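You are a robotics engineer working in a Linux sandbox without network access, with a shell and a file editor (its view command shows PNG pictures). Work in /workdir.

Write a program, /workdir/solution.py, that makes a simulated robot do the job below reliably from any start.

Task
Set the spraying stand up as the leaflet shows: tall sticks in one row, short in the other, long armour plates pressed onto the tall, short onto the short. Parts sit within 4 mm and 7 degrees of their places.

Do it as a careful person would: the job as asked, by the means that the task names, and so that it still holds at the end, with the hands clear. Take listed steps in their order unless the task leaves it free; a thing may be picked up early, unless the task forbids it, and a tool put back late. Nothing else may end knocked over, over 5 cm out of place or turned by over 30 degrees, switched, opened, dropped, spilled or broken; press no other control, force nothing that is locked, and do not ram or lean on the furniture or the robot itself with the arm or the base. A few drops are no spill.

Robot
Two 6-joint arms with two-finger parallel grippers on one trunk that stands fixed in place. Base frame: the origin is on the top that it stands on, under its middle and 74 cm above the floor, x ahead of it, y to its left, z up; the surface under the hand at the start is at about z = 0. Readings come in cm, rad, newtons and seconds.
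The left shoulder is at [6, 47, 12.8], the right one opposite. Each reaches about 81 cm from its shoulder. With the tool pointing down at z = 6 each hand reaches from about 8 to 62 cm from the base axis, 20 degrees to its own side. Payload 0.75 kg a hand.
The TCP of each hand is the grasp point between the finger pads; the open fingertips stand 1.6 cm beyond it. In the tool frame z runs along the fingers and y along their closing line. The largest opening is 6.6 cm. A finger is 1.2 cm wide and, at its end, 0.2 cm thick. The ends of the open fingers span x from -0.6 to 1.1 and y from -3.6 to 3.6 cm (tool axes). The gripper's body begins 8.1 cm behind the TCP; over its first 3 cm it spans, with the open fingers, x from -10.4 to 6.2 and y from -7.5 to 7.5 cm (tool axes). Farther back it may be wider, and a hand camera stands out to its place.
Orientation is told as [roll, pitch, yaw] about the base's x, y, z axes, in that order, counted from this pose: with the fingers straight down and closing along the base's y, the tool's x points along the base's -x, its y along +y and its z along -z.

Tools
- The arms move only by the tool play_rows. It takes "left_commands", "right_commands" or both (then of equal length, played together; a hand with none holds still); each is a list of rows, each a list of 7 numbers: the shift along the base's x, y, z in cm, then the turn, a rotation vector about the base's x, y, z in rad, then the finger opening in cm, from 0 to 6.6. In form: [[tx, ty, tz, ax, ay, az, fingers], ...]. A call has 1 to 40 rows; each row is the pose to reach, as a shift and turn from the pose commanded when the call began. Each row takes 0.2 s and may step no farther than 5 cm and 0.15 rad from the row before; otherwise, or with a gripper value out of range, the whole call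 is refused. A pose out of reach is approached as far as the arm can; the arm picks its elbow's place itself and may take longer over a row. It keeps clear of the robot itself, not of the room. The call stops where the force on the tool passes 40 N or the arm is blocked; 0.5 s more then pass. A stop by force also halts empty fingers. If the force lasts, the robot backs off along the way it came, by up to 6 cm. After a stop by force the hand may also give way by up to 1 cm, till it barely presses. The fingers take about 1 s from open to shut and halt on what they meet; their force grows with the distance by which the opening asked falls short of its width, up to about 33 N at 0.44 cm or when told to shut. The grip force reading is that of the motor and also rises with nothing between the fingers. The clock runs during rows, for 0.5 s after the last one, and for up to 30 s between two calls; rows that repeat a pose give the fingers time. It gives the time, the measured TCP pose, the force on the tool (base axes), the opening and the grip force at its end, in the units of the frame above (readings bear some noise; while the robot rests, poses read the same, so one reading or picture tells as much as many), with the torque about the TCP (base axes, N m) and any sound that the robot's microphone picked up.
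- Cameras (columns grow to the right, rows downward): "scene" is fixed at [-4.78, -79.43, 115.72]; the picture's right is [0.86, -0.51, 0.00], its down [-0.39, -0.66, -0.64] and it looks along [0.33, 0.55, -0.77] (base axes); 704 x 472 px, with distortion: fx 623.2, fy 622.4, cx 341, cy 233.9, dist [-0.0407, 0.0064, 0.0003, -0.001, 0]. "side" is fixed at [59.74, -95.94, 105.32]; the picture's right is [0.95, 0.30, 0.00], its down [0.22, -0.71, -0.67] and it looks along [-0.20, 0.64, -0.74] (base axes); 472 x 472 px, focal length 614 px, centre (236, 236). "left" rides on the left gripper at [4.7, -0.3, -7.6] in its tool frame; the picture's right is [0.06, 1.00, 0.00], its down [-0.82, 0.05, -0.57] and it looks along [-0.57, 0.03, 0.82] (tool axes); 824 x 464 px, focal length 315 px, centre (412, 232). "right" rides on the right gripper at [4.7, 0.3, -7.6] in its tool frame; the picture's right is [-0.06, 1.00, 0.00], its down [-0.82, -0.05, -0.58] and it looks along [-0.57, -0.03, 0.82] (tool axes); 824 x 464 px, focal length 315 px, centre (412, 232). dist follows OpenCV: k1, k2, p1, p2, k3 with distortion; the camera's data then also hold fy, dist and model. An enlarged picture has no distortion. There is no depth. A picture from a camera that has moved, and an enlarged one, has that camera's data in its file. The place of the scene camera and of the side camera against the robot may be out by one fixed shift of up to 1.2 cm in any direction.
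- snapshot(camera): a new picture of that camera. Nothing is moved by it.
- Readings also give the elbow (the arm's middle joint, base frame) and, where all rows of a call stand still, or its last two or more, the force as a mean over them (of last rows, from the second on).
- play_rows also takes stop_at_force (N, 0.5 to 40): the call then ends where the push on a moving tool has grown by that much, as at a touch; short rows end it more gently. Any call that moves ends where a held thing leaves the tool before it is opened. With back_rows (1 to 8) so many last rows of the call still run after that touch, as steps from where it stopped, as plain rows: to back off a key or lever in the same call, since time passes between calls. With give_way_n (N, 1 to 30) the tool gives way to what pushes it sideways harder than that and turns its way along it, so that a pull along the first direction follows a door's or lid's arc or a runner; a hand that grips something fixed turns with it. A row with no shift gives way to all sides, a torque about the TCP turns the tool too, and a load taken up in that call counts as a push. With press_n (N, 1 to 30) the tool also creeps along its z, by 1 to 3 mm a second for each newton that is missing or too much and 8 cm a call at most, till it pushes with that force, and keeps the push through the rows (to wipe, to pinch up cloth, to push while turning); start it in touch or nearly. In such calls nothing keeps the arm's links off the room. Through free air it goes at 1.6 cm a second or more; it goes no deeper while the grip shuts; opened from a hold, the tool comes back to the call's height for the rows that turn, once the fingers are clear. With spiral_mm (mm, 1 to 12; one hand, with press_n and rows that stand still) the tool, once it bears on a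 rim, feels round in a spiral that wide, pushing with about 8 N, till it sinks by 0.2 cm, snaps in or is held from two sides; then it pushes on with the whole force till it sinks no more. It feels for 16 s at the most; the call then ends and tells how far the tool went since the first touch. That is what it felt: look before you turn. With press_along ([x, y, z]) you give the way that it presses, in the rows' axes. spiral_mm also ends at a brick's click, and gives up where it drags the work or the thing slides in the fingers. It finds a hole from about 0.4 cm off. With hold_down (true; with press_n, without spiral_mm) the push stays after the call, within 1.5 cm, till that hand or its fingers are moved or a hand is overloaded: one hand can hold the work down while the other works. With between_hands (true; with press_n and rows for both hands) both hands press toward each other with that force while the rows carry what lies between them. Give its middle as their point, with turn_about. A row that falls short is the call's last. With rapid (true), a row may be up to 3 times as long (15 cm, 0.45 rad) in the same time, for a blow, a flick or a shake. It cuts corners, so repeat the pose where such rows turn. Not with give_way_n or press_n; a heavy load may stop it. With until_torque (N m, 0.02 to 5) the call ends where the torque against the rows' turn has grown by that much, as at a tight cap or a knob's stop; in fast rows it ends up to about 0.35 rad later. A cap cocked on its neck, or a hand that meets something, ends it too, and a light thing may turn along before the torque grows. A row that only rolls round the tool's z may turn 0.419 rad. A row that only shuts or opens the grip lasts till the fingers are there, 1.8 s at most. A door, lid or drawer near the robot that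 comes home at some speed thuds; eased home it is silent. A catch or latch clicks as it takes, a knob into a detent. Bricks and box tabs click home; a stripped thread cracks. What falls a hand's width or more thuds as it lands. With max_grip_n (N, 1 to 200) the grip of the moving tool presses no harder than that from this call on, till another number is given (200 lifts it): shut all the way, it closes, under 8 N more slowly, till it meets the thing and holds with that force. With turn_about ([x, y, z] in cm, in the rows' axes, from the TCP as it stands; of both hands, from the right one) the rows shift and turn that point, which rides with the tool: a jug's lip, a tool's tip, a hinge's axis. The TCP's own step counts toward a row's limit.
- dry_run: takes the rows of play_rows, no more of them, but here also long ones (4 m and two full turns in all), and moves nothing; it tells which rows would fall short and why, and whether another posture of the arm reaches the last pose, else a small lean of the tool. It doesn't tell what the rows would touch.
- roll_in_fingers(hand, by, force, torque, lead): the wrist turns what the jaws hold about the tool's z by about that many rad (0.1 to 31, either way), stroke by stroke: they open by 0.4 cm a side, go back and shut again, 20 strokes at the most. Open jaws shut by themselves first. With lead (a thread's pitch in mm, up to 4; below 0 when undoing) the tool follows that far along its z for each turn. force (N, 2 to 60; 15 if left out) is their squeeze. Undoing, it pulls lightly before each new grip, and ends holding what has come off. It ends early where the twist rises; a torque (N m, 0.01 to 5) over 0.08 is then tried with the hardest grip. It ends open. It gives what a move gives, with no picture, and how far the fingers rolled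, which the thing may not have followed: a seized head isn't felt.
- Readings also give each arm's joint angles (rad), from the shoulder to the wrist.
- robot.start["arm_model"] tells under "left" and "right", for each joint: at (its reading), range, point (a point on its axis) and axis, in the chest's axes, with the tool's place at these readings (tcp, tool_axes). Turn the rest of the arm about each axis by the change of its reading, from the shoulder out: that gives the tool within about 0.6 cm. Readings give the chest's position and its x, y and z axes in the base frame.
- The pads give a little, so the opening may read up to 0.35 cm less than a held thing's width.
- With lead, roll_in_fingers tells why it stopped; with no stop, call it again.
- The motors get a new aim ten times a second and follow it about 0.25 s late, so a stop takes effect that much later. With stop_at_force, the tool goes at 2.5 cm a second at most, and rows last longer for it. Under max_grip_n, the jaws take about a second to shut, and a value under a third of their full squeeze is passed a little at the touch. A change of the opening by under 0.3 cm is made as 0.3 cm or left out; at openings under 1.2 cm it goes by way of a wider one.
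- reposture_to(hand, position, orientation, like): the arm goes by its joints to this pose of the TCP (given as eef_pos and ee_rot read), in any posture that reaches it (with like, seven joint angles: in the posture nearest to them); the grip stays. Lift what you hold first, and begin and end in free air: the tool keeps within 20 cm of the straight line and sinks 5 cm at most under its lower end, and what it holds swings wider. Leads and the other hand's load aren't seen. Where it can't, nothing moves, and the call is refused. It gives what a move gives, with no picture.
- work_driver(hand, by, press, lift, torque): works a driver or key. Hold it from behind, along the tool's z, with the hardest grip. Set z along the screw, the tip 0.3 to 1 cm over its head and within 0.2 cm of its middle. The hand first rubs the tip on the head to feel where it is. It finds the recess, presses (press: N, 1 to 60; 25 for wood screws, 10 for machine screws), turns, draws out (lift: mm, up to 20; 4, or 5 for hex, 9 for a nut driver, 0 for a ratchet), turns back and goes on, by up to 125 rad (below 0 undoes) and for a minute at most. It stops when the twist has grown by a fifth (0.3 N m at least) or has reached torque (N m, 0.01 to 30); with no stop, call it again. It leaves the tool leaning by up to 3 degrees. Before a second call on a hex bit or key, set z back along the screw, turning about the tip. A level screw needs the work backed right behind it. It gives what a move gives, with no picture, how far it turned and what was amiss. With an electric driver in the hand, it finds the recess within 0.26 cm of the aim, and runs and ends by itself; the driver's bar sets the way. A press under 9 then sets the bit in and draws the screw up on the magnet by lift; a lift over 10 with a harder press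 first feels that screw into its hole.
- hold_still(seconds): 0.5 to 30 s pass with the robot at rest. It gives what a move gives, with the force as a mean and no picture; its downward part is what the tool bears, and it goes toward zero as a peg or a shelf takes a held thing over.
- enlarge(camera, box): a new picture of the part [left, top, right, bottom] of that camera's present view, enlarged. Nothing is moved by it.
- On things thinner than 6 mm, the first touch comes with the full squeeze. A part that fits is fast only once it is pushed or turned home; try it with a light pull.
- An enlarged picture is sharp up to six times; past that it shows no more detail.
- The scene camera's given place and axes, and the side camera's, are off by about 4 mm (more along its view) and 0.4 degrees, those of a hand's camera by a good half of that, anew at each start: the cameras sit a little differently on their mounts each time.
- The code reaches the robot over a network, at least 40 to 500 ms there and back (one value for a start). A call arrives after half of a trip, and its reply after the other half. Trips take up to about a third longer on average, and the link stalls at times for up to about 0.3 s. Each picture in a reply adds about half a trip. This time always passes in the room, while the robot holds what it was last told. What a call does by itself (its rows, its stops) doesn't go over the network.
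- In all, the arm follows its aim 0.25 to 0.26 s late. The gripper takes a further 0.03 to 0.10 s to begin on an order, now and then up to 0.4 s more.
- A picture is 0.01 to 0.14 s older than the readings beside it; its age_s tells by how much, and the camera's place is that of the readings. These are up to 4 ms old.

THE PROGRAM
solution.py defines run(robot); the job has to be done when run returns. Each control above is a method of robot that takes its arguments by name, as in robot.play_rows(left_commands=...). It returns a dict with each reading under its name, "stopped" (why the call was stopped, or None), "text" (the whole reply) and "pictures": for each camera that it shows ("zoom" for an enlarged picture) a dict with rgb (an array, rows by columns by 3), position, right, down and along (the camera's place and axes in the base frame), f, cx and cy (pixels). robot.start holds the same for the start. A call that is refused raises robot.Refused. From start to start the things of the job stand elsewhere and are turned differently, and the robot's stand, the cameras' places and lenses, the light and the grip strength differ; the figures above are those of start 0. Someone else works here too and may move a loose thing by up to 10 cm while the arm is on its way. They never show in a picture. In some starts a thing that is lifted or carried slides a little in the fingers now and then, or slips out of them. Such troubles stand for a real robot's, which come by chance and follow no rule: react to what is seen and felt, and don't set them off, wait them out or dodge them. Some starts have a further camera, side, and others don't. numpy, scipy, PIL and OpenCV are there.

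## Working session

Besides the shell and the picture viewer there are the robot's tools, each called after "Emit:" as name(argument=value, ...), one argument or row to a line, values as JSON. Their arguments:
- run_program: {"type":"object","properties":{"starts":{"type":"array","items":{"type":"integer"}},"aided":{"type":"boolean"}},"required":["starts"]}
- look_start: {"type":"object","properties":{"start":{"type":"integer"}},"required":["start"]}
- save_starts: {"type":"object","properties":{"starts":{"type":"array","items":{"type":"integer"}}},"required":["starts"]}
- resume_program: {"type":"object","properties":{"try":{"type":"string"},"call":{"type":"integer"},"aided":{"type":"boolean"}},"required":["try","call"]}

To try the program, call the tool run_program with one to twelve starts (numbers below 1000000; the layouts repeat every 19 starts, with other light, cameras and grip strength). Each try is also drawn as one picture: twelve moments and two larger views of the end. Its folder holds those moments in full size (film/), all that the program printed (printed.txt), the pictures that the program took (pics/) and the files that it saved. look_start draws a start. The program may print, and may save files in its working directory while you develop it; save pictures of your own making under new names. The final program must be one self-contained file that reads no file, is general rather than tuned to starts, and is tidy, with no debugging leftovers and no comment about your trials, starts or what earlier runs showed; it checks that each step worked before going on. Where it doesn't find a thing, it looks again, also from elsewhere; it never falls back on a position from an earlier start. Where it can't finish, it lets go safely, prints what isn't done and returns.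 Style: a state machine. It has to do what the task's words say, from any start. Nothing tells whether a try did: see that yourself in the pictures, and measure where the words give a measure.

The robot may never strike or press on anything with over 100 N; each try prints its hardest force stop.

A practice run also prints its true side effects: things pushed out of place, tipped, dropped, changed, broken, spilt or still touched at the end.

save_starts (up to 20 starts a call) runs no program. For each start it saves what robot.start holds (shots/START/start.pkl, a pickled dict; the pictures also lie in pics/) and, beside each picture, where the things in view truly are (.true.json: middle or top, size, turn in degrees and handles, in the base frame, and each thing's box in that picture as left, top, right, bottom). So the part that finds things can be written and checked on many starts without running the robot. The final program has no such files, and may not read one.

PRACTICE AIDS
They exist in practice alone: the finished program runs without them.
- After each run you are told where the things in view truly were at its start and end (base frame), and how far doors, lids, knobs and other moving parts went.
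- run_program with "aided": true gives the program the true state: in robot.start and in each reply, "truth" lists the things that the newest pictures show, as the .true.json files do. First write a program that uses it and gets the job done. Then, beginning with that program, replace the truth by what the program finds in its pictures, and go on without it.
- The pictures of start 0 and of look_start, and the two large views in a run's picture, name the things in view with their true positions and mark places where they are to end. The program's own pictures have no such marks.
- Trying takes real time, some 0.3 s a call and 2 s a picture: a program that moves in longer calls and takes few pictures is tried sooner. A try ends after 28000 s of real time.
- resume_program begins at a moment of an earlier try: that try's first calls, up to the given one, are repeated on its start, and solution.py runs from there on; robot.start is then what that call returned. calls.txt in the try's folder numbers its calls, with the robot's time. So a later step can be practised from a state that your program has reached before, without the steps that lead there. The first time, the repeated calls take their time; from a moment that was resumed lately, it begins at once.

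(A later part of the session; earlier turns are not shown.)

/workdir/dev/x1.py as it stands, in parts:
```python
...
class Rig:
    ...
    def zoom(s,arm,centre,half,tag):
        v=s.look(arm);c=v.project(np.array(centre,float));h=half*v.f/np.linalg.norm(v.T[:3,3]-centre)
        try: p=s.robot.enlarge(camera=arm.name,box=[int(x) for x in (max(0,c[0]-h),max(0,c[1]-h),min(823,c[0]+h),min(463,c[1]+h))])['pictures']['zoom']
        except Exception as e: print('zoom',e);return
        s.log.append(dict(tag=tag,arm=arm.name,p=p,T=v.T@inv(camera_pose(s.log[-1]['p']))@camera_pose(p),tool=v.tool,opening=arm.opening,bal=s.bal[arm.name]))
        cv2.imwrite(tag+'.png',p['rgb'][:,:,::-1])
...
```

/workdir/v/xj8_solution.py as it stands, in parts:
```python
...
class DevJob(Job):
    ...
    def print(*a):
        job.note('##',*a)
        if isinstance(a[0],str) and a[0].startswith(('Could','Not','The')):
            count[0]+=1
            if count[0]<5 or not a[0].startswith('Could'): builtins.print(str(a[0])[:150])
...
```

```bash
cd /workdir; cat src/70_plan.py src/80_hold.py; cat dev/dbg.py dev/stop.py
```

```text
# ----------------------------------------------------------------- planning

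BACK_OFF, LIFT = 5.0, 3.2
MARGINS, MARGIN_COSTS = (0.75, 0.4, 0.25), (0.0, 0.5, 2.0)


def corridor(tools):
    """Round each grasp: the poses that the open hand passes, then those of the laden one."""
    return np.array([tools, backed(tools, BACK_OFF / 2), backed(tools, BACK_OFF),
                     shifted(tools, LIFT / 2 * EZ), shifted(tools, LIFT * EZ)])


class Room:
    """The free space round one arm."""

    def __init__(self, world, arm, without=None):
        self.arm = arm
        grounds = world.grounds()
        table, (mat, half) = grounds[:2]
        self.floor = Solids([table, (mat, np.add(half, (0.25, 0.25, 0)))])
        self.things = Solids(grounds[2:] + world.fixtures() + world.part_boxes(without))
        self.parts, self.guards = Solids(world.part_boxes(without)), Solids(world.guards())

    def gaps(self, q, balls):
        """For each posture, how far these balls of the hand keep from the floor and from all else."""
        tools, joints = self.arm.bones(q)
        elbow, wrist = joints[..., 1:2, :], joints[..., 2:, :]
        centres, as_read = (balls[:, :3] @ T[..., :3, :3].swapaxes(-1, -2) + T[..., None, :3, 3]
                            for T in (tools, self.arm.kin.forward(q)))
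        forearm = wrist + np.array([[0.2], [0.4], [0.6]]) * (elbow - wrist)
        jutting = (balls[:, 3] > 1) & (np.hypot(balls[:, 0], balls[:, 1]) > 4)
        own = np.linalg.norm(centres[..., jutting, None, :] - forearm[..., None, :, :], axis=-1).min(-1)
        own = np.minimum((own - balls[jutting, 3] - 2.5).min(-1),
                         (self.guards.distance(as_read) - balls[:, 3]).min(-1) + 0.7)
        others = np.minimum((self.things.distance(centres) - balls[:, 3]).min(-1),
                            self.things.distance(forearm).min(-1) - 3.5)
        return (self.floor.distance(centres) - balls[:, 3]).min(-1), np.minimum(others, own)

    def strain(self, tools, widths):
        """What it costs the arm to take these grasps, as if nothing stood in the way; inf where it can't."""
        tilt = np.arccos(np.clip(-tools[..., 2, 2], -1, 1))
        use = tilt < 63 * DEG
        cost = np.full(use.shape, np.inf)
        if use.any():
            tips = np.vstack([finger_corners(0, side, FINGER[:1]) for side in (-1, 1)])
            spread = np.broadcast_to(widths, use.shape)[use, None, None] / 2 + MARGINS[1]
            tips = tips + spread * np.outer(np.repeat([-1, 1], 4), EY)
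            tips = tips @ tools[use][:, :3, :3].swapaxes(1, 2) + tools[use][:, None, :3, 3]
            use[use] = self.floor.distance(tips).min(-1) > 0.06
        if use.any():
            q = self.arm.joints_for(corridor(tools[use])[::2])
            comfort = self.arm.kin.comfort(q).min(0)
            total = (1.5 * ramp(comfort, 0.35, 0.0) ** 2 + 0.15 * np.abs(q[0, :, 3]) + 0.1 * np.abs(q[0, :, 5])
                     + 2.5 * ramp(tilt[use], 22 * DEG, 63 * DEG) ** 2)
            cost[use] = np.where(comfort > 0.03, total, np.inf)
        return cost

    def crowding(self, tools, width):
        """What the things near the hand add to the cost of these grasps, and how far to open for each."""
        def gap(q, opening):
            floor, others = self.gaps(q, hand_balls(opening))
            return np.minimum(np.where(floor > 0.03, 8 * floor, -1), others).min(0)

        q = self.arm.joints_for(corridor(tools))
        openings = np.minimum(width + 2 * np.array(MARGINS), WIDE_OPEN)
        gaps = np.minimum([gap(q[:3], opening) for opening in openings], gap(q[3:], width))
        costs = 2.5 * ramp(gaps, 1.4, 0.2) ** 2 + 24 * ramp(gaps, 0.25, -0.35) + np.c_[list(MARGIN_COSTS)]
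        costs[~(gaps > -0.35)] = np.inf
        return costs.min(0), openings[costs.argmin(0)]

    def obscurity(self, tools, point):
        """From 0 to 1, how nearly other parts hide this point from the hand's camera while both come down."""
        line = point + np.linspace(0.25, 0.9, 12)[:, None, None] * ((tools @ self.arm.eye)[:, :3, 3] - point)
        return ramp(self.parts.distance(np.vstack([line + lift * EZ for lift in (0.8, 2.0)])).min(0), 0.6, 0.1)

    def opening_for(self, tool, width):
        """How far to open for this one grasp; None if it can't be taken."""
        if np.isfinite(self.strain(tool[None], width)[0]):
            costs, openings = self.crowding(tool[None], width)
            if np.isfinite(costs[0]):
                return openings[0]
        return None

    def _leeway(self, waypoints, balls):
        """By how much a path keeps the distance that is asked of it, and its least distance."""
        pieces = [np.linspace(a, b, int(np.abs(b - a).max() / 0.03) + 2) for a, b in zip(waypoints, waypoints[1:])]
        q = np.vstack(pieces)
        floor, others = self.gaps(q, balls)
        gaps = np.minimum(floor, others)
        way = 8 * np.r_[0, np.cumsum(np.abs(np.diff(q, axis=0)).max(1))]
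        asked = np.minimum(np.minimum(gaps[0] + way, gaps[-1] + way[-1] - way) - 0.25, 2.0)
        return (gaps - asked).min(), gaps.min() - min(gaps[0], gaps[-1], 0.8)

    def _detours(self, start, goal):
        """Joint waypoints between two postures: the plainest first, then some at random."""
        kin, random = self.arm.kin, np.random.default_rng(0)
        up = np.eye(6)[1] * kin.signs[1]
        lifts = sorted(itertools.product((0, 0.12, 0.25, 0.45), repeat=2), key=sum)
        drawn_in = kin.inverse(pose(kin.shoulder + (30, 0, 14), tool_rotation(0, 15 * DEG)))
        ends = [np.r_[q[0], drawn_in[1:5], q[5]] for q in (start, goal)]
        yield from ([start + a * up, goal + b * up] for a, b in lifts)
        yield from ([start + a * up, *ends, goal + b * up] for a, b in lifts)
        for _ in range(300):
            shares = np.sort(random.uniform(-0.3, 1.3, (2, 6)).clip(0, 1), 0)
            vias = start + shares * (goal - start) + random.normal(0, 0.15, (2, 6)) + random.uniform(0, 0.4) * up
            if kin.comfort(vias).min() > 0.03:
                yield [start + random.uniform(0, 0.15) * up, *vias, goal + random.uniform(0, 0.15) * up]

    def path(self, goal, balls):
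        """Joint waypoints from where the arm is to the posture goal, or None."""
        start, best = self.arm.q, (-np.inf, None)
        if self.arm.kin.comfort(goal) < 0:
            return None
        for count, detour in enumerate(self._detours(start, goal)):
            waypoints = [start, *detour, goal]
            leeway, least = self._leeway(waypoints, balls)
            if least > -0.3 and leeway > best[0]:
                best = leeway, [b for a, b in zip(waypoints, waypoints[1:]) if np.any(a != b)] or [goal]
            if best[0] >= -0.01 * max(count - 30, 0):
                break
        return best[1]


class Reach:
    """What it costs each arm to hold a part with each grasp in one place; crowding is added when asked for."""
    UNCHECKED = 0.1

    def __init__(self, rooms, kind, place, grasps, settling=(0,)):
        self.rooms, self.place, self.grasps = rooms, place, grasps
        self.base = apply(place.T, kind.hull[:, 2].min() * EZ)
        poses, extras = [], []
        for roll in settling:
            tipped = place.T @ pose(rotation=rot(EX * roll))
            rise = (np.abs(tipped[2, :3]) - np.abs(place.T[2, :3])) @ kind.half
            poses += list(shifted(tipped, rise * EZ) @ kind.SYMMETRIES)
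            extras += [0.8 * (roll != 0)] * len(kind.SYMMETRIES)
        self.poses = np.array(poses)
        self.tools = self.poses[:, None] @ grasps.tools
        self.costs = np.array([room.strain(self.tools, grasps.widths) for room in rooms]) + np.c_[extras]
        if place.in_hole or place.mount:
            self.costs[..., ~grasps.firm] = np.inf
        self.best = self.costs.min(1) + self.UNCHECKED
        self.choices = {}

    def shun(self, part, failed_grasps):
        """Makes a part dearer by its failures, and most of all the grasps like those that failed."""
        self.costs += 1.5 * part.failures
        for arm, tool in failed_grasps:
            cosines = (np.einsum("...ij,ij->...", self.tools[..., :3, :3], tool[:3, :3]) - 1) / 2
            index = [room.arm for room in self.rooms].index(arm)
            near = ramp(np.linalg.norm(self.tools[..., :3, 3] - tool[:3, 3], axis=-1), 4.0, 2.0)
            self.costs[index] += 4 * near * ramp(np.arccos(cosines.clip(-1, 1)), 40 * DEG, 5 * DEG)
        self.best = self.costs.min(1) + self.UNCHECKED

    def check(self, arm, grasp):
        """Works out the true cost; tells whether it was known before."""
        if (arm, grasp) in self.choices:
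            return True
        costs = self.costs[arm, :, grasp]
        order = np.argsort(costs)[:max(1, min(12, np.isfinite(costs).sum()))]
        self.best[arm, grasp], self.choices[arm, grasp] = np.inf, None
        if np.isfinite(costs[order[0]]):
            crowding, openings = self.rooms[arm].crowding(self.tools[order, grasp], self.grasps.widths[grasp])
            if self.place.in_hole or self.place.mount:
                crowding += 1.5 * self.rooms[arm].obscurity(self.tools[order, grasp], self.base)
            k = np.argmin(costs[order] + crowding)
            self.best[arm, grasp] = costs[order[k]] + crowding[k]
            self.choices[arm, grasp] = self.poses[order[k]], openings[k]
        return False


@dataclass
class Leg:
    """One transfer of a part: by which arm and grasp (the tool in the part's axes), and where to."""
    cost: float
    arm: Arm
    part: Part
    grasp: np.ndarray
    width: float
    opening: float
    place: Place


class Planner:
    """Finds the cheapest way for parts of one kind to their places, by way of resting places if need be."""
    LEG_COST = 2.0

    def __init__(self, world, kind, parts):
        self.world, self.kind, self.arms = world, kind, world.arms
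        self.rooms = [Room(world, arm) for arm in self.arms]
        self.sources = []
        for part in parts:
            rooms = [Room(world, arm, part) for arm in self.arms]
            self.sources.append(Reach(rooms, kind, Place(part.T, part=part), kind.grasps))
            self.sources[-1].shun(part, world.failed_grasps)
        self.stages = None

    def _stage(self):
        places = self.world.resting_places(self.kind)
        self.stages = [(Reach(self.rooms, self.kind, place, self.kind.grasps, self.kind.SETTLING),
                        Reach(self.rooms, self.kind, place, self.kind.grasps)) for place in places]

    def _cheapest(self, goals, stages):
        """The cheapest chain of (reach, arm, grasp) by the costs as they are known so far, and its cost."""
        takes, puts = self.sources + [take for _, take in stages], goals + [put for put, _ in stages]
        take = np.array([reach.best for reach in takes]) + self.kind.grasps.costs + self.LEG_COST
        put = np.array([reach.best for reach in puts])
        to_go = np.r_[np.zeros(len(goals)), np.full(len(stages), np.inf)]
        for _ in range(4):
            held = put + to_go[:, None, None]
            totals = (take + held.min(0)).reshape(len(takes), -1)
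            to_go[len(goals):] = totals[len(self.sources):].min(1)
        index = totals[:len(self.sources)].min(1).argmin()
        cost, chain = totals[index].min(), []
        while np.isfinite(cost):
            arm, grasp = np.unravel_index(totals[index].argmin(), put.shape[1:])
            target = held[:, arm, grasp].argmin()
            chain += [(takes[index], arm, grasp), (puts[target], arm, grasp)]
            if target < len(goals):
                break
            index = target - len(goals) + len(self.sources)
        return cost, chain

    def _settled(self, goals, stages):
        while True:
            cost, chain = self._cheapest(goals, stages)
            if all([reach.check(arm, grasp) for reach, arm, grasp in chain]):
                return cost, chain

    def route(self, places, direct=False):
        """The first leg of the cheapest way to any of these places, or None."""
        if not self.sources or not places:
            return None
        goals = [Reach(self.rooms, self.kind, place, self.kind.grasps) for place in places]
        cost, chain = self._settled(goals, [])
        if cost > 2 * self.LEG_COST + 1 and not direct:
            if self.stages is None:
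                self._stage()
            cost, chain = self._settled(goals, [stage for stage in self.stages
                                                if all(np.linalg.norm(stage[0].place.T[:2, 3] - place.T[:2, 3]) > 1
                                                       for place in places if place.mount)])
        if not chain:
            return None
        (source, arm, grasp), (target, _, _) = chain[:2]
        taken, opening = source.choices[arm, grasp]
        part, grasps = source.place.part, self.kind.grasps
        return Leg(cost, self.arms[arm], part, inv(part.T) @ taken @ grasps.tools[grasp],
                   grasps.widths[grasp], opening, target.place)


def find_handle(world, part, T):
    """A leg that takes a mounted plate by its sides as if it had the pose T, or None."""
    grasps, place = part.kind.grasps, Place(T, in_hole=True)
    reach = Reach([Room(world, arm, part) for arm in world.arms], part.kind, place, grasps)
    reach.shun(part, world.failed_grasps)
    while True:
        arm, grasp = np.unravel_index(np.argmin(reach.best + grasps.costs), reach.best.shape)
        if np.isinf(reach.best[arm, grasp]):
            return None
        if reach.check(arm, grasp):
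            taken, opening = reach.choices[arm, grasp]
            return Leg(reach.best[arm, grasp], world.arms[arm], part, inv(T) @ taken @ grasps.tools[grasp],
                       grasps.widths[grasp], opening, place)


def find_drops(world, hold):
    """Tool poses, the best first, that bring a part down on a free spot of the mat, however it is held."""
    turns = np.array([pose(rotation=tool_rotation(yaw * DEG, lean * DEG))
                      for yaw in range(0, 360, 30) for lean in range(-50, 51, 10)])
    balls = hold.balls()
    lowest = (turns[:, 2, :3] @ balls[:, :3].T - balls[:, 3]).min(1)
    middles = turns[:, :3, :3] @ hold.T[:3, 3]
    room, drops = Room(world, hold.arm), []
    for spot in world.free_spots(hold.kind):
        tools = shifted(turns, np.c_[spot[:2] - middles[:, :2], MAT_TOP + 0.15 - lowest])
        costs = room.strain(tools, hold.width) + 3 * (middles[:, 2] - lowest)
        usable = np.flatnonzero(np.isfinite(costs))
        if len(usable):
            costs[usable] += room.crowding(tools[usable], hold.width)[0]
            drops += [(costs[k], tools[k]) for k in np.argsort(costs)[:3] if np.isfinite(costs[k])]
    return [tool for _, tool in sorted(drops, key=lambda drop: drop[0])]


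def find_vantage(world, points, weights, at_work, random):
    """The arm and the tool pose from which most of these weighted points show, or None."""
    count, solids, best = 400, world.solids(), (0.0, None)
    targets = points[random.choice(len(points), count, p=weights / weights.sum())]
    tools = np.array([pose(target, tool_rotation(random.uniform(-np.pi, np.pi), random.uniform(-15, 40) * DEG))
                      for target in targets])
    for arm in world.arms:
        camera = arm.camera_in_tool()
        aims = apply(camera, np.outer(random.uniform(16, 25, count), unit((0, -0.3, 1))))
        poses = shifted(tools, -np.einsum("nij,nj->ni", tools[:, :3, :3], aims))
        q = arm.joints_for(poses)
        use = arm.kin.comfort(q) > 0.1
        poses, q, cameras = poses[use], q[use], poses[use] @ camera
        x, y, z = np.moveaxis((points - cameras[:, None, :3, 3]) @ cameras[:, :3, :3], -1, 0)
        clear_of_fingers = (y < -0.15 * z) | (np.abs(x) < 0.28 * z)
        worth = weights * (np.abs(x) < 1.15 * z) * (np.abs(y) < 0.65 * z) * clear_of_fingers
        worth *= ramp(z, 55, 20) * steepness(cameras[:, None, :3, 3], points) ** 2
        worth *= (1 + 0.3 * (arm is at_work)) / (1 + 0.08 * np.abs(q - arm.q).max(-1, keepdims=True))
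        ranking = np.argsort(-worth.sum(1))[:40]
        if len(ranking):
            roomy = np.minimum(*Room(world, arm).gaps(q[ranking], hand_balls(WIDE_OPEN))) > 1.8
            for k in ranking[roomy][:12]:
                eye = cameras[k, :3, 3]
                score = np.sum(worth[k] * (solids.hit(eye, points - eye) > 0.95))
                best = max(best, (score, (arm, poses[k])), key=lambda entry: entry[0])
    return best[1]


# ------------------------------------------------------- a part in the fingers

class Hold:
    """A part between the fingers; T is its pose in the tool's axes."""
    PADS = pose((0.15, 0, 0.9))

    def __init__(self, arm, part, width):
        self.arm, self.part, self.kind, self.width = arm, part, part.kind, width
        self.T = inv(arm.tool) @ part.T
        self.T[1, 3] = 0.0
        if isinstance(self.kind, Stick):
            axis = unit(self.T[:3, 2] * [1, 0, 1])
            self.T[:3, :3] = np.c_[np.cross(EY, axis), EY, axis]
            self.pinch = apply(self.T, apply(inv(self.T), self.PADS[:3, 3]) * EZ)
        self.taken = self.T
        self.attempts = 0

    @property
    def lost(self):
        return self.arm.opening < 0.6

    @property
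    def square(self):
        """Whether the opening is what the part's width lets expect."""
        return abs(self.arm.opening + 0.12 - self.width) < 0.14

    @property
    def firm(self):
        """Whether the part is held so that it can be mounted."""
        return isinstance(self.kind, Stick) or (abs(self.T[1, 1]) > np.cos(7 * DEG) and self.T[2, 2] < -0.5
                                                and abs(apply(inv(self.T), self.PADS[:3, 3])[0]) < 1.0)

    @property
    def foot(self):
        """The middle of the part's underside, in the tool's axes."""
        return apply(self.T, -self.kind.half * EZ)

    def balls(self):
        own = np.c_[apply(self.T, self.kind.balls[:, :3]), self.kind.balls[:, 3]]
        return np.vstack([hand_balls(self.width), own])

    def _fit_stick(self, view):
        """A stick slides along itself and swings about the pads: its coloured run tells how far."""
        kind = self.kind
        across, _, along = apply(inv(self.T), self.pinch)
        start, pinch = view.tool @ self.T @ pose(across * EX), along * EZ
        fit = fit_pose(kind, start, [view], start @ pose(pinch), (1e-3, 0.25, 1e-3, 3 * DEG, 1e-3, 1e-3), (0.3, 0.15))
        if not view.shows(apply(fit.T, kind.low * EZ)):
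            return fit
        pivot = fit.T @ pose(pinch)
        turns, slides = (grid.ravel() for grid in np.meshgrid(np.arange(-40, 40.1, 1) * DEG, np.arange(-3, 3, 0.1)))
        depths = np.array([-0.4, -0.2, -0.1, 0.1, 0.2, 0.4, 0.8, 1.5])
        front = np.sign(apply(inv(pivot), view.eye)[0]) * 0.4
        probes = np.array([(front, y, z) for y in (-0.45, 0.45) for z in np.r_[kind.low + depths, kind.high - depths]])
        points = apply(pivot, (probes - pinch + slides[:, None, None] * EZ) @ rot(np.outer(turns, EY)).swapaxes(1, 2))
        wrong = np.where(view.shows(points), np.abs(view.colour_at(kind.colour, points) - np.tile(depths > 0, 4)), 0.15)
        k = np.argmin(wrong.sum(1) + 0.6 * np.abs(slides) + 3 * np.abs(turns))
        frame = pivot @ pose(rotation=rot(EY * turns[k]))
        sigma = (0.2, 0.25, 0.5, 3 * DEG, 10 * DEG, 1e-3)
        return fit_pose(kind, frame @ pose(slides[k] * EZ - pinch), [view], frame, sigma, (0.25, 0.12, 0.12))

    def _fit_plate(self, view):
        pads = view.tool @ self.PADS
        askew = 1.5 * DEG if self.square else 15 * DEG
        sigma = (0.25, 0.1 if self.square else 0.25, 0.25, askew, 8 * DEG, askew)

        def fitted(step):
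            start = nudged(pads, np.array(step, float)) @ inv(self.PADS) @ self.taken
            return fit_pose(self.kind, start, [view], pads, sigma, (0.4, 0.2, 0.1))

        fit = fitted([0] * 6)
        if fit.found < 0.9:
            steps = [(x, 0, z, 0, turn * DEG, 0) for x in (-0.7, 0, 0.7) for z in (-0.7, 0, 0.7)
                     for turn in (-25, 0, 25)]
            other = max(map(fitted, steps), key=lambda fit: fit.found * fit.seen)
            if other.found * other.seen > fit.found * fit.seen + 0.15:
                fit, self.taken = other, inv(view.tool) @ other.T
        return fit

    def measure(self, view, world):
        """Fits the part's pose in the fingers anew, and hides it in the view; tells whether it showed."""
        whole = copy.copy(view)
        whole.masks = dict(view.masks, free=np.pad(~view.blank()[2:-2, 2:-2], 2))
        sight = world.sight(whole, apply(view.tool, self.T[:3, 3]), self.kind.half.max() + 4) or whole
        fit = self._fit_stick(sight) if isinstance(self.kind, Stick) else self._fit_plate(sight)
        stick_stays = isinstance(self.kind, Stick) and is_near(view.tool @ self.T, fit.T, 0.15, 2 * DEG)
        shown = fit.found > (0.25 if stick_stays else 0.5)
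        if shown:
            self.T = inv(view.tool) @ fit.T
        box = apply(view.tool @ self.T, CORNERS * (self.kind.half + 0.3))
        view.masks["free"] = view.masks["free"] & ~view.silhouette(box)
        return shown




import pickle,time,traceback,builtins
np.set_printoptions(precision=2,suppress=True,linewidth=200)
class Spy:
    def __init__(s,robot): s.r=robot; s.calls=[]; s.start=robot.start; s.Refused=robot.Refused; s.last=robot.start
    def __getattr__(s,n):
        f=getattr(s.r,n)
        def g(**k):
            r=f(**k); s.last=r; s.calls.append((n,k,{a:b for a,b in r.items() if a not in('pictures','text')})); return r
        return g
class DevJob(Job):
    STOP=None
    def __init__(s,robot):
        super().__init__(robot);s.log=[];s.f=open('trace.txt','w');s.state=None;s.t0=time.time()
    def note(s,*a): builtins.print(*a,file=s.f,flush=True)
    def step(s,state):
        s.state=state;t=time.process_time();n=len(s.robot.calls)
        new=super().step(state)
        x=''
        if state is State.CHOOSE and new is State.APPROACH:
            l=s.leg;x=f'{l.arm.name} {l.part.kind.name} {l.part.centre} up{l.part.T[2,:3]} w{l.width} -> {l.place.mount[1] if l.place.mount else l.place.T[:3,3]} cost {l.cost:.1f} z{(l.part.T@l.grasp)[:3,2]}'
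        if state in(State.ORIENT,State.SEARCH) and s.world: x=str([s.world.missing(k) for k in STEPS])
        if s.hold and hasattr(s.hold,'fit'): x+=f' hold {s.hold.T[:3,3]} found {s.hold.fit.found:.2f} seen {s.hold.fit.seen:.2f} miss {np.array(s.miss())}'
        if state is State.CHECK and s.place.mount in s.world.mounted: x=str(offset(s.world.seat(*s.place.mount),s.world.mounted[s.place.mount].T)*[1,1,1,57,57,57])+str(s.world.mounted[s.place.mount].home)
        s.note(f"{state.name}>{new.name} call {n}-{len(s.robot.calls)} look {len(s.log)} t {s.robot.last.get('t')} cpu {time.process_time()-t:.1f} {x}")
        if s.STOP and s.STOP(s): return State.FINISH
        return new
    def look(s):
        v=super().look();w=s.world;h=s.hold
        s.log.append(dict(state=s.state.name,call=len(s.robot.calls),arm=s.arm.name,T=v.T,tool=v.tool,q=s.arm.q,opening=s.arm.opening,marks=v.marks,stand=w.calibration.stand,mat=w.mat,bal=s.balance[s.arm.name],
            racks={k.name:r for k,r in w.racks.items()},leaflet=w.leaflet,loose=[(p.kind.name,p.T) for p in w.loose],mounted=[(k.name,i) for k,i in w.mounted],hold=h and (h.kind.name,h.T,h.width),
            target=s.leg and (s.leg.part.kind.name,s.leg.part.T),truth=s.robot.last.get('truth'),x=w.calibration.x.copy()))
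        return v
def run(robot):
    global print
    job=DevJob(Spy(robot));count=[0]
    def print(*a):
        job.note('##',*a)
        if isinstance(a[0],str) and a[0].startswith(('Could','Not','The')):
            count[0]+=1
            if count[0]<5 or not a[0].startswith('Could'): builtins.print(str(a[0])[:150])
    try: job.run()
    except Exception: builtins.print(traceback.format_exc()[-700:]);job.note(traceback.format_exc())
    finally:
        pickle.dump(job.log,open('log.pkl','wb'));pickle.dump(job.robot.calls,open('calls.pkl','wb'));job.f.close()
        builtins.print('real',round(time.time()-job.t0),'cpu',round(time.process_time()),'troubles',job.troubles)
Job.MAX_TROUBLES=12
```

View /workdir/start0/pics/000_scene.png

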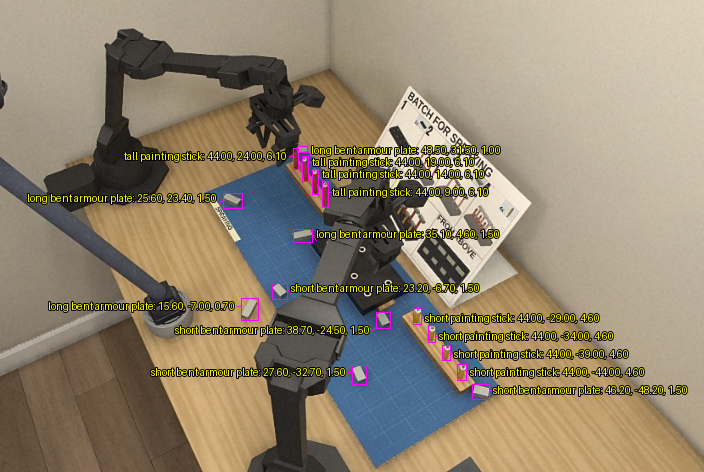

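```bash
cd /workdir; ls -t v | tail -60; ls runs; ls runs/001* | head
```

```text
s6.pkl
xj8_solution.py
s4.pkl
s1.pkl
r5.pkl
n6.pkl
z.png
e5.pkl
e5jobs.pkl
m1.pkl
k8.pkl
e1.pkl
g4.pkl
z2.png
z1.png
g5.pkl
b4a.txt
e1.txt
e2.pkl
f3.npy
f1.pkl
self.pkl
steps.png
m1.png
o.png
j.png
poses.pkl
m2.png
scenes18.png
scenes12.png
scenes6.png
scenes0.png
a1.txt
002_start0
003_start0
004_start0
004_start19
005_start0
005_start3
005_start9
006_start0
006_start3
007_start0
008_start3
009_start3
010_start3
011_start3
012_start3
013_start0
013_start6
014_start0
014_start6
015_start0
015_start6
016_start1
016_start2
016_start3
016_start5
016_start6
016_start9
017_start6
017_start9
018_start21
018_start22
018_start24
018_start25
018_start26
018_start27
018_start28
018_start29
018_start30
018_start33
018_start35
018_start36
019_start37
019_start38
019_start39
019_start41
019_start42
019_start44
019_start46
019_start48
019_start50
019_start51
020_start42
021_start42
022_start42
023_start42
024_start21
024_start24
024_start26
024_start29
024_start33
024_start38
024_start41
024_start42
024_start44
024_start5
025_start42
026_start29
027_start42
028_start52
028_start53
028_start54
028_start55
028_start56
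028_start57
028_start58
028_start59
028_start60
028_start61
028_start62
028_start63
029_start64
029_start65
029_start66
029_start67
029_start68
029_start69
029_start70
029_start71
029_start72
029_start73
029_start74
029_start75
030_start76
030_start77
030_start78
030_start79
030_start80
030_start81
030_start82
030_start83
030_start84
030_start85
030_start86
030_start87
031_start88
031_start89
031_start90
031_start91
031_start92
031_start93
031_start94
031_start95
031_start96
031_start97
031_start98
031_start99
032_start80
032_start83
032_start88
032_start89
032_start90
032_start92
032_start93
032_start96
032_start97
032_start98
033_start76
033_start77
033_start79
033_start80
033_start82
033_start84
033_start87
033_start89
033_start91
033_start92
033_start93
033_start96ls: cannot access 'runs/001*': No such file or directory
```

```bash
cd /workdir; ls v | head -200 | tr '\n' ' '; ls runs/002_start0 runs/002_start0/pics | head -40; ls shots/0 shots/0/pics; ls shots | tr '\n' ' '
```

```text
a1.txt b4a.txt e1.pkl e1.txt e2.pkl e5.pkl e5jobs.pkl f1.pkl f3.npy g4.pkl g5.pkl j.png k8.pkl m1.pkl m1.png m2.png n6.pkl o.png poses.pkl r5.pkl s1.pkl s4.pkl s6.pkl scenes0.png scenes12.png scenes18.png scenes6.png self.pkl steps.png xj8_solution.py z.png z1.png z2.png runs/002_start0:
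calls.txt
film
film.png
pics
printed.txt
solution.py

runs/002_start0/pics:
000_left.json
000_left.png
000_right.json
000_right.png
000_scene.json
000_scene.png
000_side.json
000_side.png
002_scene.json
002_scene.png
003_zoom.json
003_zoom.png
004_zoom.json
004_zoom.png
005_zoom.json
005_zoom.png
006_zoom.json
006_zoom.png
007_zoom.json
007_zoom.png
008_zoom.json
008_zoom.png
009_zoom.json
009_zoom.png
shots/0:
pics
start.pkl

shots/0/pics:
000_left.json
000_left.png
000_left.true.json
000_right.json
000_right.png
000_right.true.json
000_scene.json
000_scene.png
000_scene.true.json
000_side.json
000_side.png
000_side.true.json
0 1 10 11 12 13 14 15 16 17 18 2 3 4 5 6 7 8 9 
```

```bash
cd /workdir; python3 - <<'E'
import cv2,glob,numpy as np
fs=sorted(glob.glob('runs/002_start0/pics/*zoom.png'))
ims=[cv2.resize(cv2.imread(f),(400,300)) for f in fs]
while len(ims)%4: ims.append(np.zeros_like(ims[0]))
cv2.imwrite('v/z.png',np.vstack([np.hstack(ims[i:i+4]) for i in range(0,len(ims),4)]))
print(fs)
E
```

```text
['runs/002_start0/pics/003_zoom.png', 'runs/002_start0/pics/004_zoom.png', 'runs/002_start0/pics/005_zoom.png', 'runs/002_start0/pics/006_zoom.png', 'runs/002_start0/pics/007_zoom.png', 'runs/002_start0/pics/008_zoom.png', 'runs/002_start0/pics/009_zoom.png']
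```

View /workdir/v/z.png

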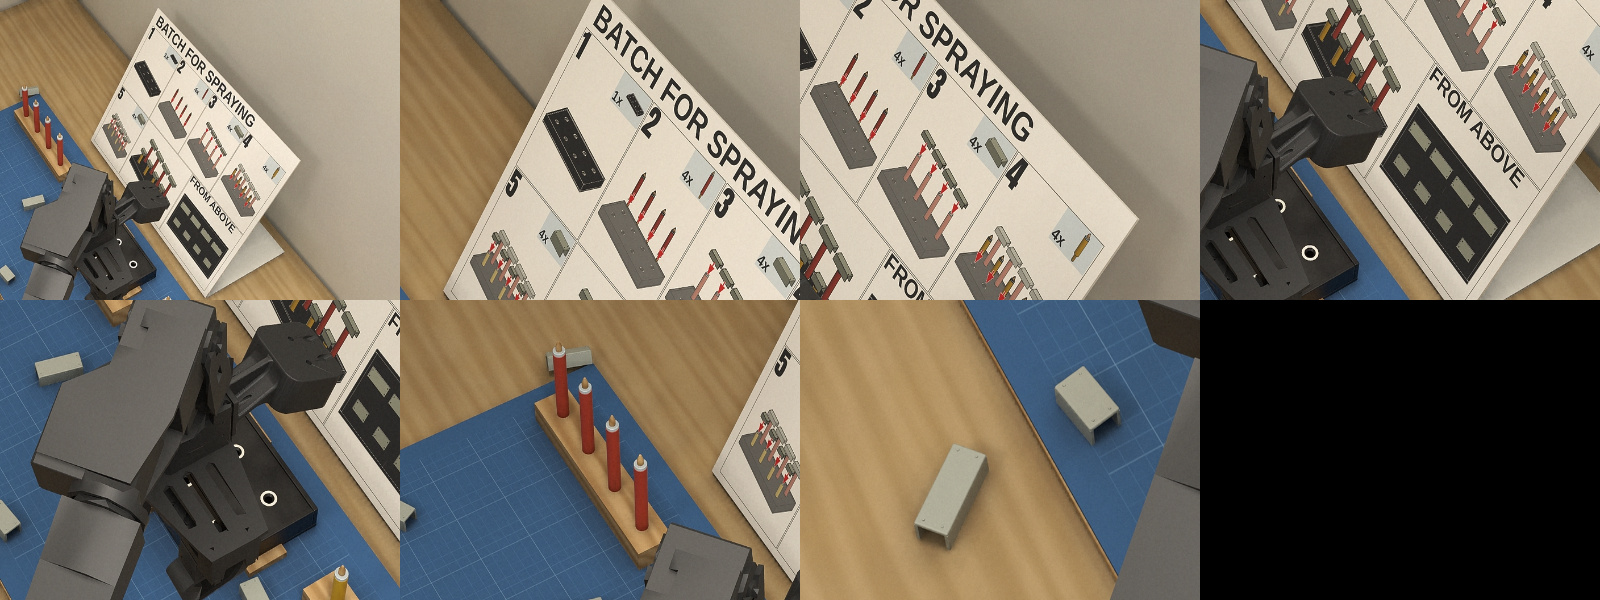

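```bash
cd /workdir/dev; cat g6.py; echo ------; cat xj8.py; echo -----; cat ed.py; echo ----; cat g3.py; for r in 028 030 031; do for d in ../runs/${r}_*; do l=$(grep -a -E "Not done|set up" $d/printed.txt | tail -1); [[ $l == *"set up"* ]] || echo $d $l; done; done
```

```text
from lv import *
import re,glob,os
rows=[]
for d in sorted(sum((glob.glob(f'/workdir/runs/{p}_start*') for p in sys.argv[1].split(',')),[])):
    if not os.path.exists(d+'/calls.pkl'): continue
    C=pickle.load(open(d+'/calls.pkl','rb'));L=pickle.load(open(d+'/log.pkl','rb'))
    if not L or not C[5][2].get('truth'): continue
    S=L[min(len(L)-1,30)]['stand']
    state={}
    for l in open(d+'/trace.txt'):
        m=re.match(r'(\w+)>\w+ call (\d+)-(\d+)',l)
        if m:
            for i in range(int(m[2]),int(m[3])): state[i]=(m[1],i-int(m[2]))
    prev=None
    for i,(f,k,r) in enumerate(C):
        T=r.get('truth')
        if not T or f!='play_rows': continue
        st=[t for t in T if 'stick' in t['name'] and t['centre'][2] in(6.5,5.0,6.4,4.9) and abs(apply(inv(S),t['centre'])[1])<10 and abs(apply(inv(S),t['centre'])[0])<4]
        h='left' if 'left_commands' in k else 'right';tcp=np.array(r[h+'_eef_pos'])
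        if prev:
            J=[]
            for t in prev:
                if np.linalg.norm((t['centre']-tcp)[:2])<2.8: continue
                u=min([u for u in T if u['name']==t['name']] or [t],key=lambda u:np.linalg.norm(np.subtract(u['centre'],t['centre'])))
                if np.linalg.norm(np.subtract(u['centre'],t['centre']))<0.8: J.append(abs((u['yaw']-t['yaw']+180)%360-180))
            if J and max(J)>12:
                print(d[-11:],i,state.get(i),h[0],'tcp in stand',apply(inv(S),tcp).round(1),'F',r[h+'_force'],'J',np.int_(J),r.get('heard',''))
        prev=st
------


STEPS={TALL_STICK:range(0,4),SHORT_STICK:range(4,8),LONG_PLATE:range(0,4),SHORT_PLATE:range(4,8)}
_ready=World.is_ready
World.is_ready=lambda w,kind,place:_ready(w,place.mount[0] if place.mount else kind,place)
class DevJob(DevJob):
    used=None
    def press(s):
        hold,arm=s.hold,s.arm;snaps=arm.snaps
        s.used=s.used or set()
        if getattr(hold,'final',False): return super().press()
        first=not hasattr(hold,'goal')
        if first: hold.goal=s.place
        h=s.place.mount[1]
        s.note('VAR',int(first),int(h not in s.used),h,len(s.robot.calls));s.used.add(h)
        s.world.calibration.loosen_stand()
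        arm.creep(hold.foot,s.over_place(0.0))
        if arm.snaps>snaps:
            hold.part.home=True;return State.RELEASE
        arm.creep(hold.foot,s.over_place(1.3))
        room,grasps=Room(s.world,arm),Grasps([(inv(hold.T),hold.width,0.0,hold.firm)])
        nxt=None
        for p in s.world.open_places(LONG_PLATE)+s.world.open_places(SHORT_PLATE):
            if p.mount[1] not in s.used and s.world.is_ready(hold.kind,p):
                r=Reach([room],hold.kind,p,grasps);r.check(0,0)
                if r.best[0,0]<9: nxt=p;break
        if nxt is None:
            hold.final=True;nxt=hold.goal
            if nxt.mount==s.place.mount: return State.PRESS
        arm.glide(shifted(arm.tool,1.8*EZ),speed=1.0)
        s.place=nxt;hold.attempts=0
        return State.CARRY
    def inspect(s): return State.FINISH
    def touch_up(s): return None
    def blocked_later(s): return None
    def finish(s): return State.FINISH
Job.MAX_TROUBLES=6
-----
def sub(p,*pairs):
    p='/workdir/'+p;s=open(p).read()
    for a,b in zip(pairs[::2],pairs[1::2]):
        assert s.count(a)==1,(p,a,s.count(a))
        s=s.replace(a,b)
    open(p,'w').write(s)
def between(p,a,b,new):
    p='/workdir/'+p;s=open(p).read();i=s.index(a);j=s.index(b,i+1);open(p,'w').write(s[:i]+new+s[j:])
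----
from lv import *
C=pickle.load(open(f'/workdir/runs/{sys.argv[1]}/calls.pkl','rb'));lo,hi=int(sys.argv[2]),int(sys.argv[3]);pat=sys.argv[4];last=set()
for i in range(lo,hi):
    f,k,r=C[i];h='left' if 'left_commands' in k else 'right'
    s=set((t['name'][0]+t['name'].split()[-1][0],*t['centre'],t['tilt'])+((t['yaw'],) if 'plate' in t['name'] else ()) for t in r['truth'] or [] if any(p in t['name'] for p in pat.split(',')))
    print(i,f[:4],h[0],r.get('t'),r.get(h+'_eef_pos',''),r.get(h+'_force',''),r.get(h+'_opening',''),r.get('heard',''),r['stopped'] or '',sorted(s-last) if i>lo else '');last=s
../runs/028_start52 Not done: short stick 2, short plate 1, short plate 2, short plate 4
../runs/028_start54 Not done: short stick 1, short plate 1, short plate 2, short plate 3, short plate 4
../runs/030_start79 Not done: short plate 1
../runs/030_start85 Not done: tall stick 1, tall stick 2, tall stick 3, tall stick 4, long plate 1, long plate 2, long plate 3, long plate 4, short stick 1, short stick 2
../runs/031_start94 Not done: long plate 4, short stick 1, short stick 2, short stick 3, short stick 4, short plate 1, short plate 2, short plate 3, short plate 4
../runs/031_start95 Not done: long plate 4
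../runs/031_start99 Not done: tall stick 4, long plate 4, short stick 1, short stick 2, short stick 3, short stick 4, short plate 1, short plate 2, short plate 3, short p
```

```bash
cd /workdir/dev; for r in 030 031; do python3 g6.py $r 2>&1 | cut -c1-230; done; ls ../runs/031_start88
```

```text
030_start77 245 ('PRESS', 2) r tcp in stand [ 2.5 -9.2 12.7] F [6.3, 6.0, 8.5] J [30  1  1] 
030_start77 456 ('PRESS', 0) r tcp in stand [-2.6  6.6 10. ] F [9.8, 12.1, 1.9] J [ 8  0  6  4 16 80 96] 
030_start77 457 ('PRESS', 1) r tcp in stand [-2.6  6.7  9.8] F [8.7, 11.3, 1.3] J [15  0  0  2 29 72  8] 
030_start79 180 ('PRESS', 2) l tcp in stand [ 2.   1.7 12.3] F [5.9, -4.2, 2.0] J [17 10  8] 
030_start80 252 ('PRESS', 2) r tcp in stand [ 2.6 -3.1 12.8] F [2.0, 1.9, -1.4] J [ 5 56 36] 
030_start80 253 ('PRESS', 3) r tcp in stand [ 2.6 -3.  12.7] F [11.1, 9.7, 4.4] J [ 2 16 85] 
030_start80 291 ('PRESS', 3) l tcp in stand [ 2.5  3.2 11.9] F [10.5, -11.7, 4.6] J [ 4  5 17] 
030_start82 167 ('PRESS', 1) r tcp in stand [ 3.2 -2.7 12.3] F [0.8, 0.9, 8.7] J [ 19 139  43] 
030_start82 168 ('PRESS', 2) r tcp in stand [ 3.2 -2.7 12.2] F [7.6, 7.5, 10.4] J [19] 
030_start84 511 ('PRESS', 3) r tcp in stand [-2.3  2.2  9.7] F [6.3, 8.4, 9.2] J [ 16   5   7   4 163  28 114] 
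030_start84 512 ('PRESS', 4) r tcp in stand [-2.3  2.1 10. ] F [-4.0, -3.6, -1.2] J [  1   0  41   3 163 113] 
030_start84 584 ('PRESS', 0) r tcp in stand [-2.7 -8.6  9.8] F [-3.0, -4.2, -2.4] J [ 2  3  4  3  3  2 45] 
030_start86 525 ('PRESS', 1) r tcp in stand [-2.9  3.6 10.1] F [8.0, 10.8, 1.6] J [ 4  6 19  7  3 78 52] 
030_start86 526 ('PRESS', 2) r tcp in stand [-2.9  3.6 10. ] F [9.3, 12.8, 5.1] J [ 10   1   7   1  18 106] 
031_start92 202 ('PRESS', 3) r tcp in stand [ 2.8  2.2 12.2] F [7.2, 6.4, 6.9] J [126  65  19] 
031_start92 203 ('PRESS', 4) r tcp in stand [ 2.7  2.2 12.1] F [6.7, 6.6, 7.5] J [24 33  8] 
031_start94 288 ('PRESS', 2) l tcp in stand [ 2.2  1.9 12.4] F [7.1, -8.0, 1.5] J [ 1 23  0] 
031_start94 289 ('PRESS', 3) l tcp in stand [ 2.2  2.1 12.1] F [1.6, -1.4, -1.1] J [ 3 84  3] 
031_start95 193 ('PRESS', 2) r tcp in stand [ 2.7  1.6 12.7] F [3.4, 2.1, 5.5] J [25  3  4] 
031_start95 194 ('PRESS', 3) r tcp in stand [ 2.8  1.6 12.9] F [3.6, 1.3, -1.3] J [31  8] 
031_start95 505 ('RELEASE', 0) r tcp in stand [-2.7 -3.4  6.5] F [-0.9, -1.1, -0.8] J [  1   0  11   6 123] 
031_start99 220 ('PRESS', 3) r tcp in stand [ 2.5 -3.  12.2] F [9.7, 9.3, 3.5] J [ 1 52] 
calls.pkl
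calls.txt
film
film.png
log.pkl
pics
printed.txt
solution.py
trace.txt
```

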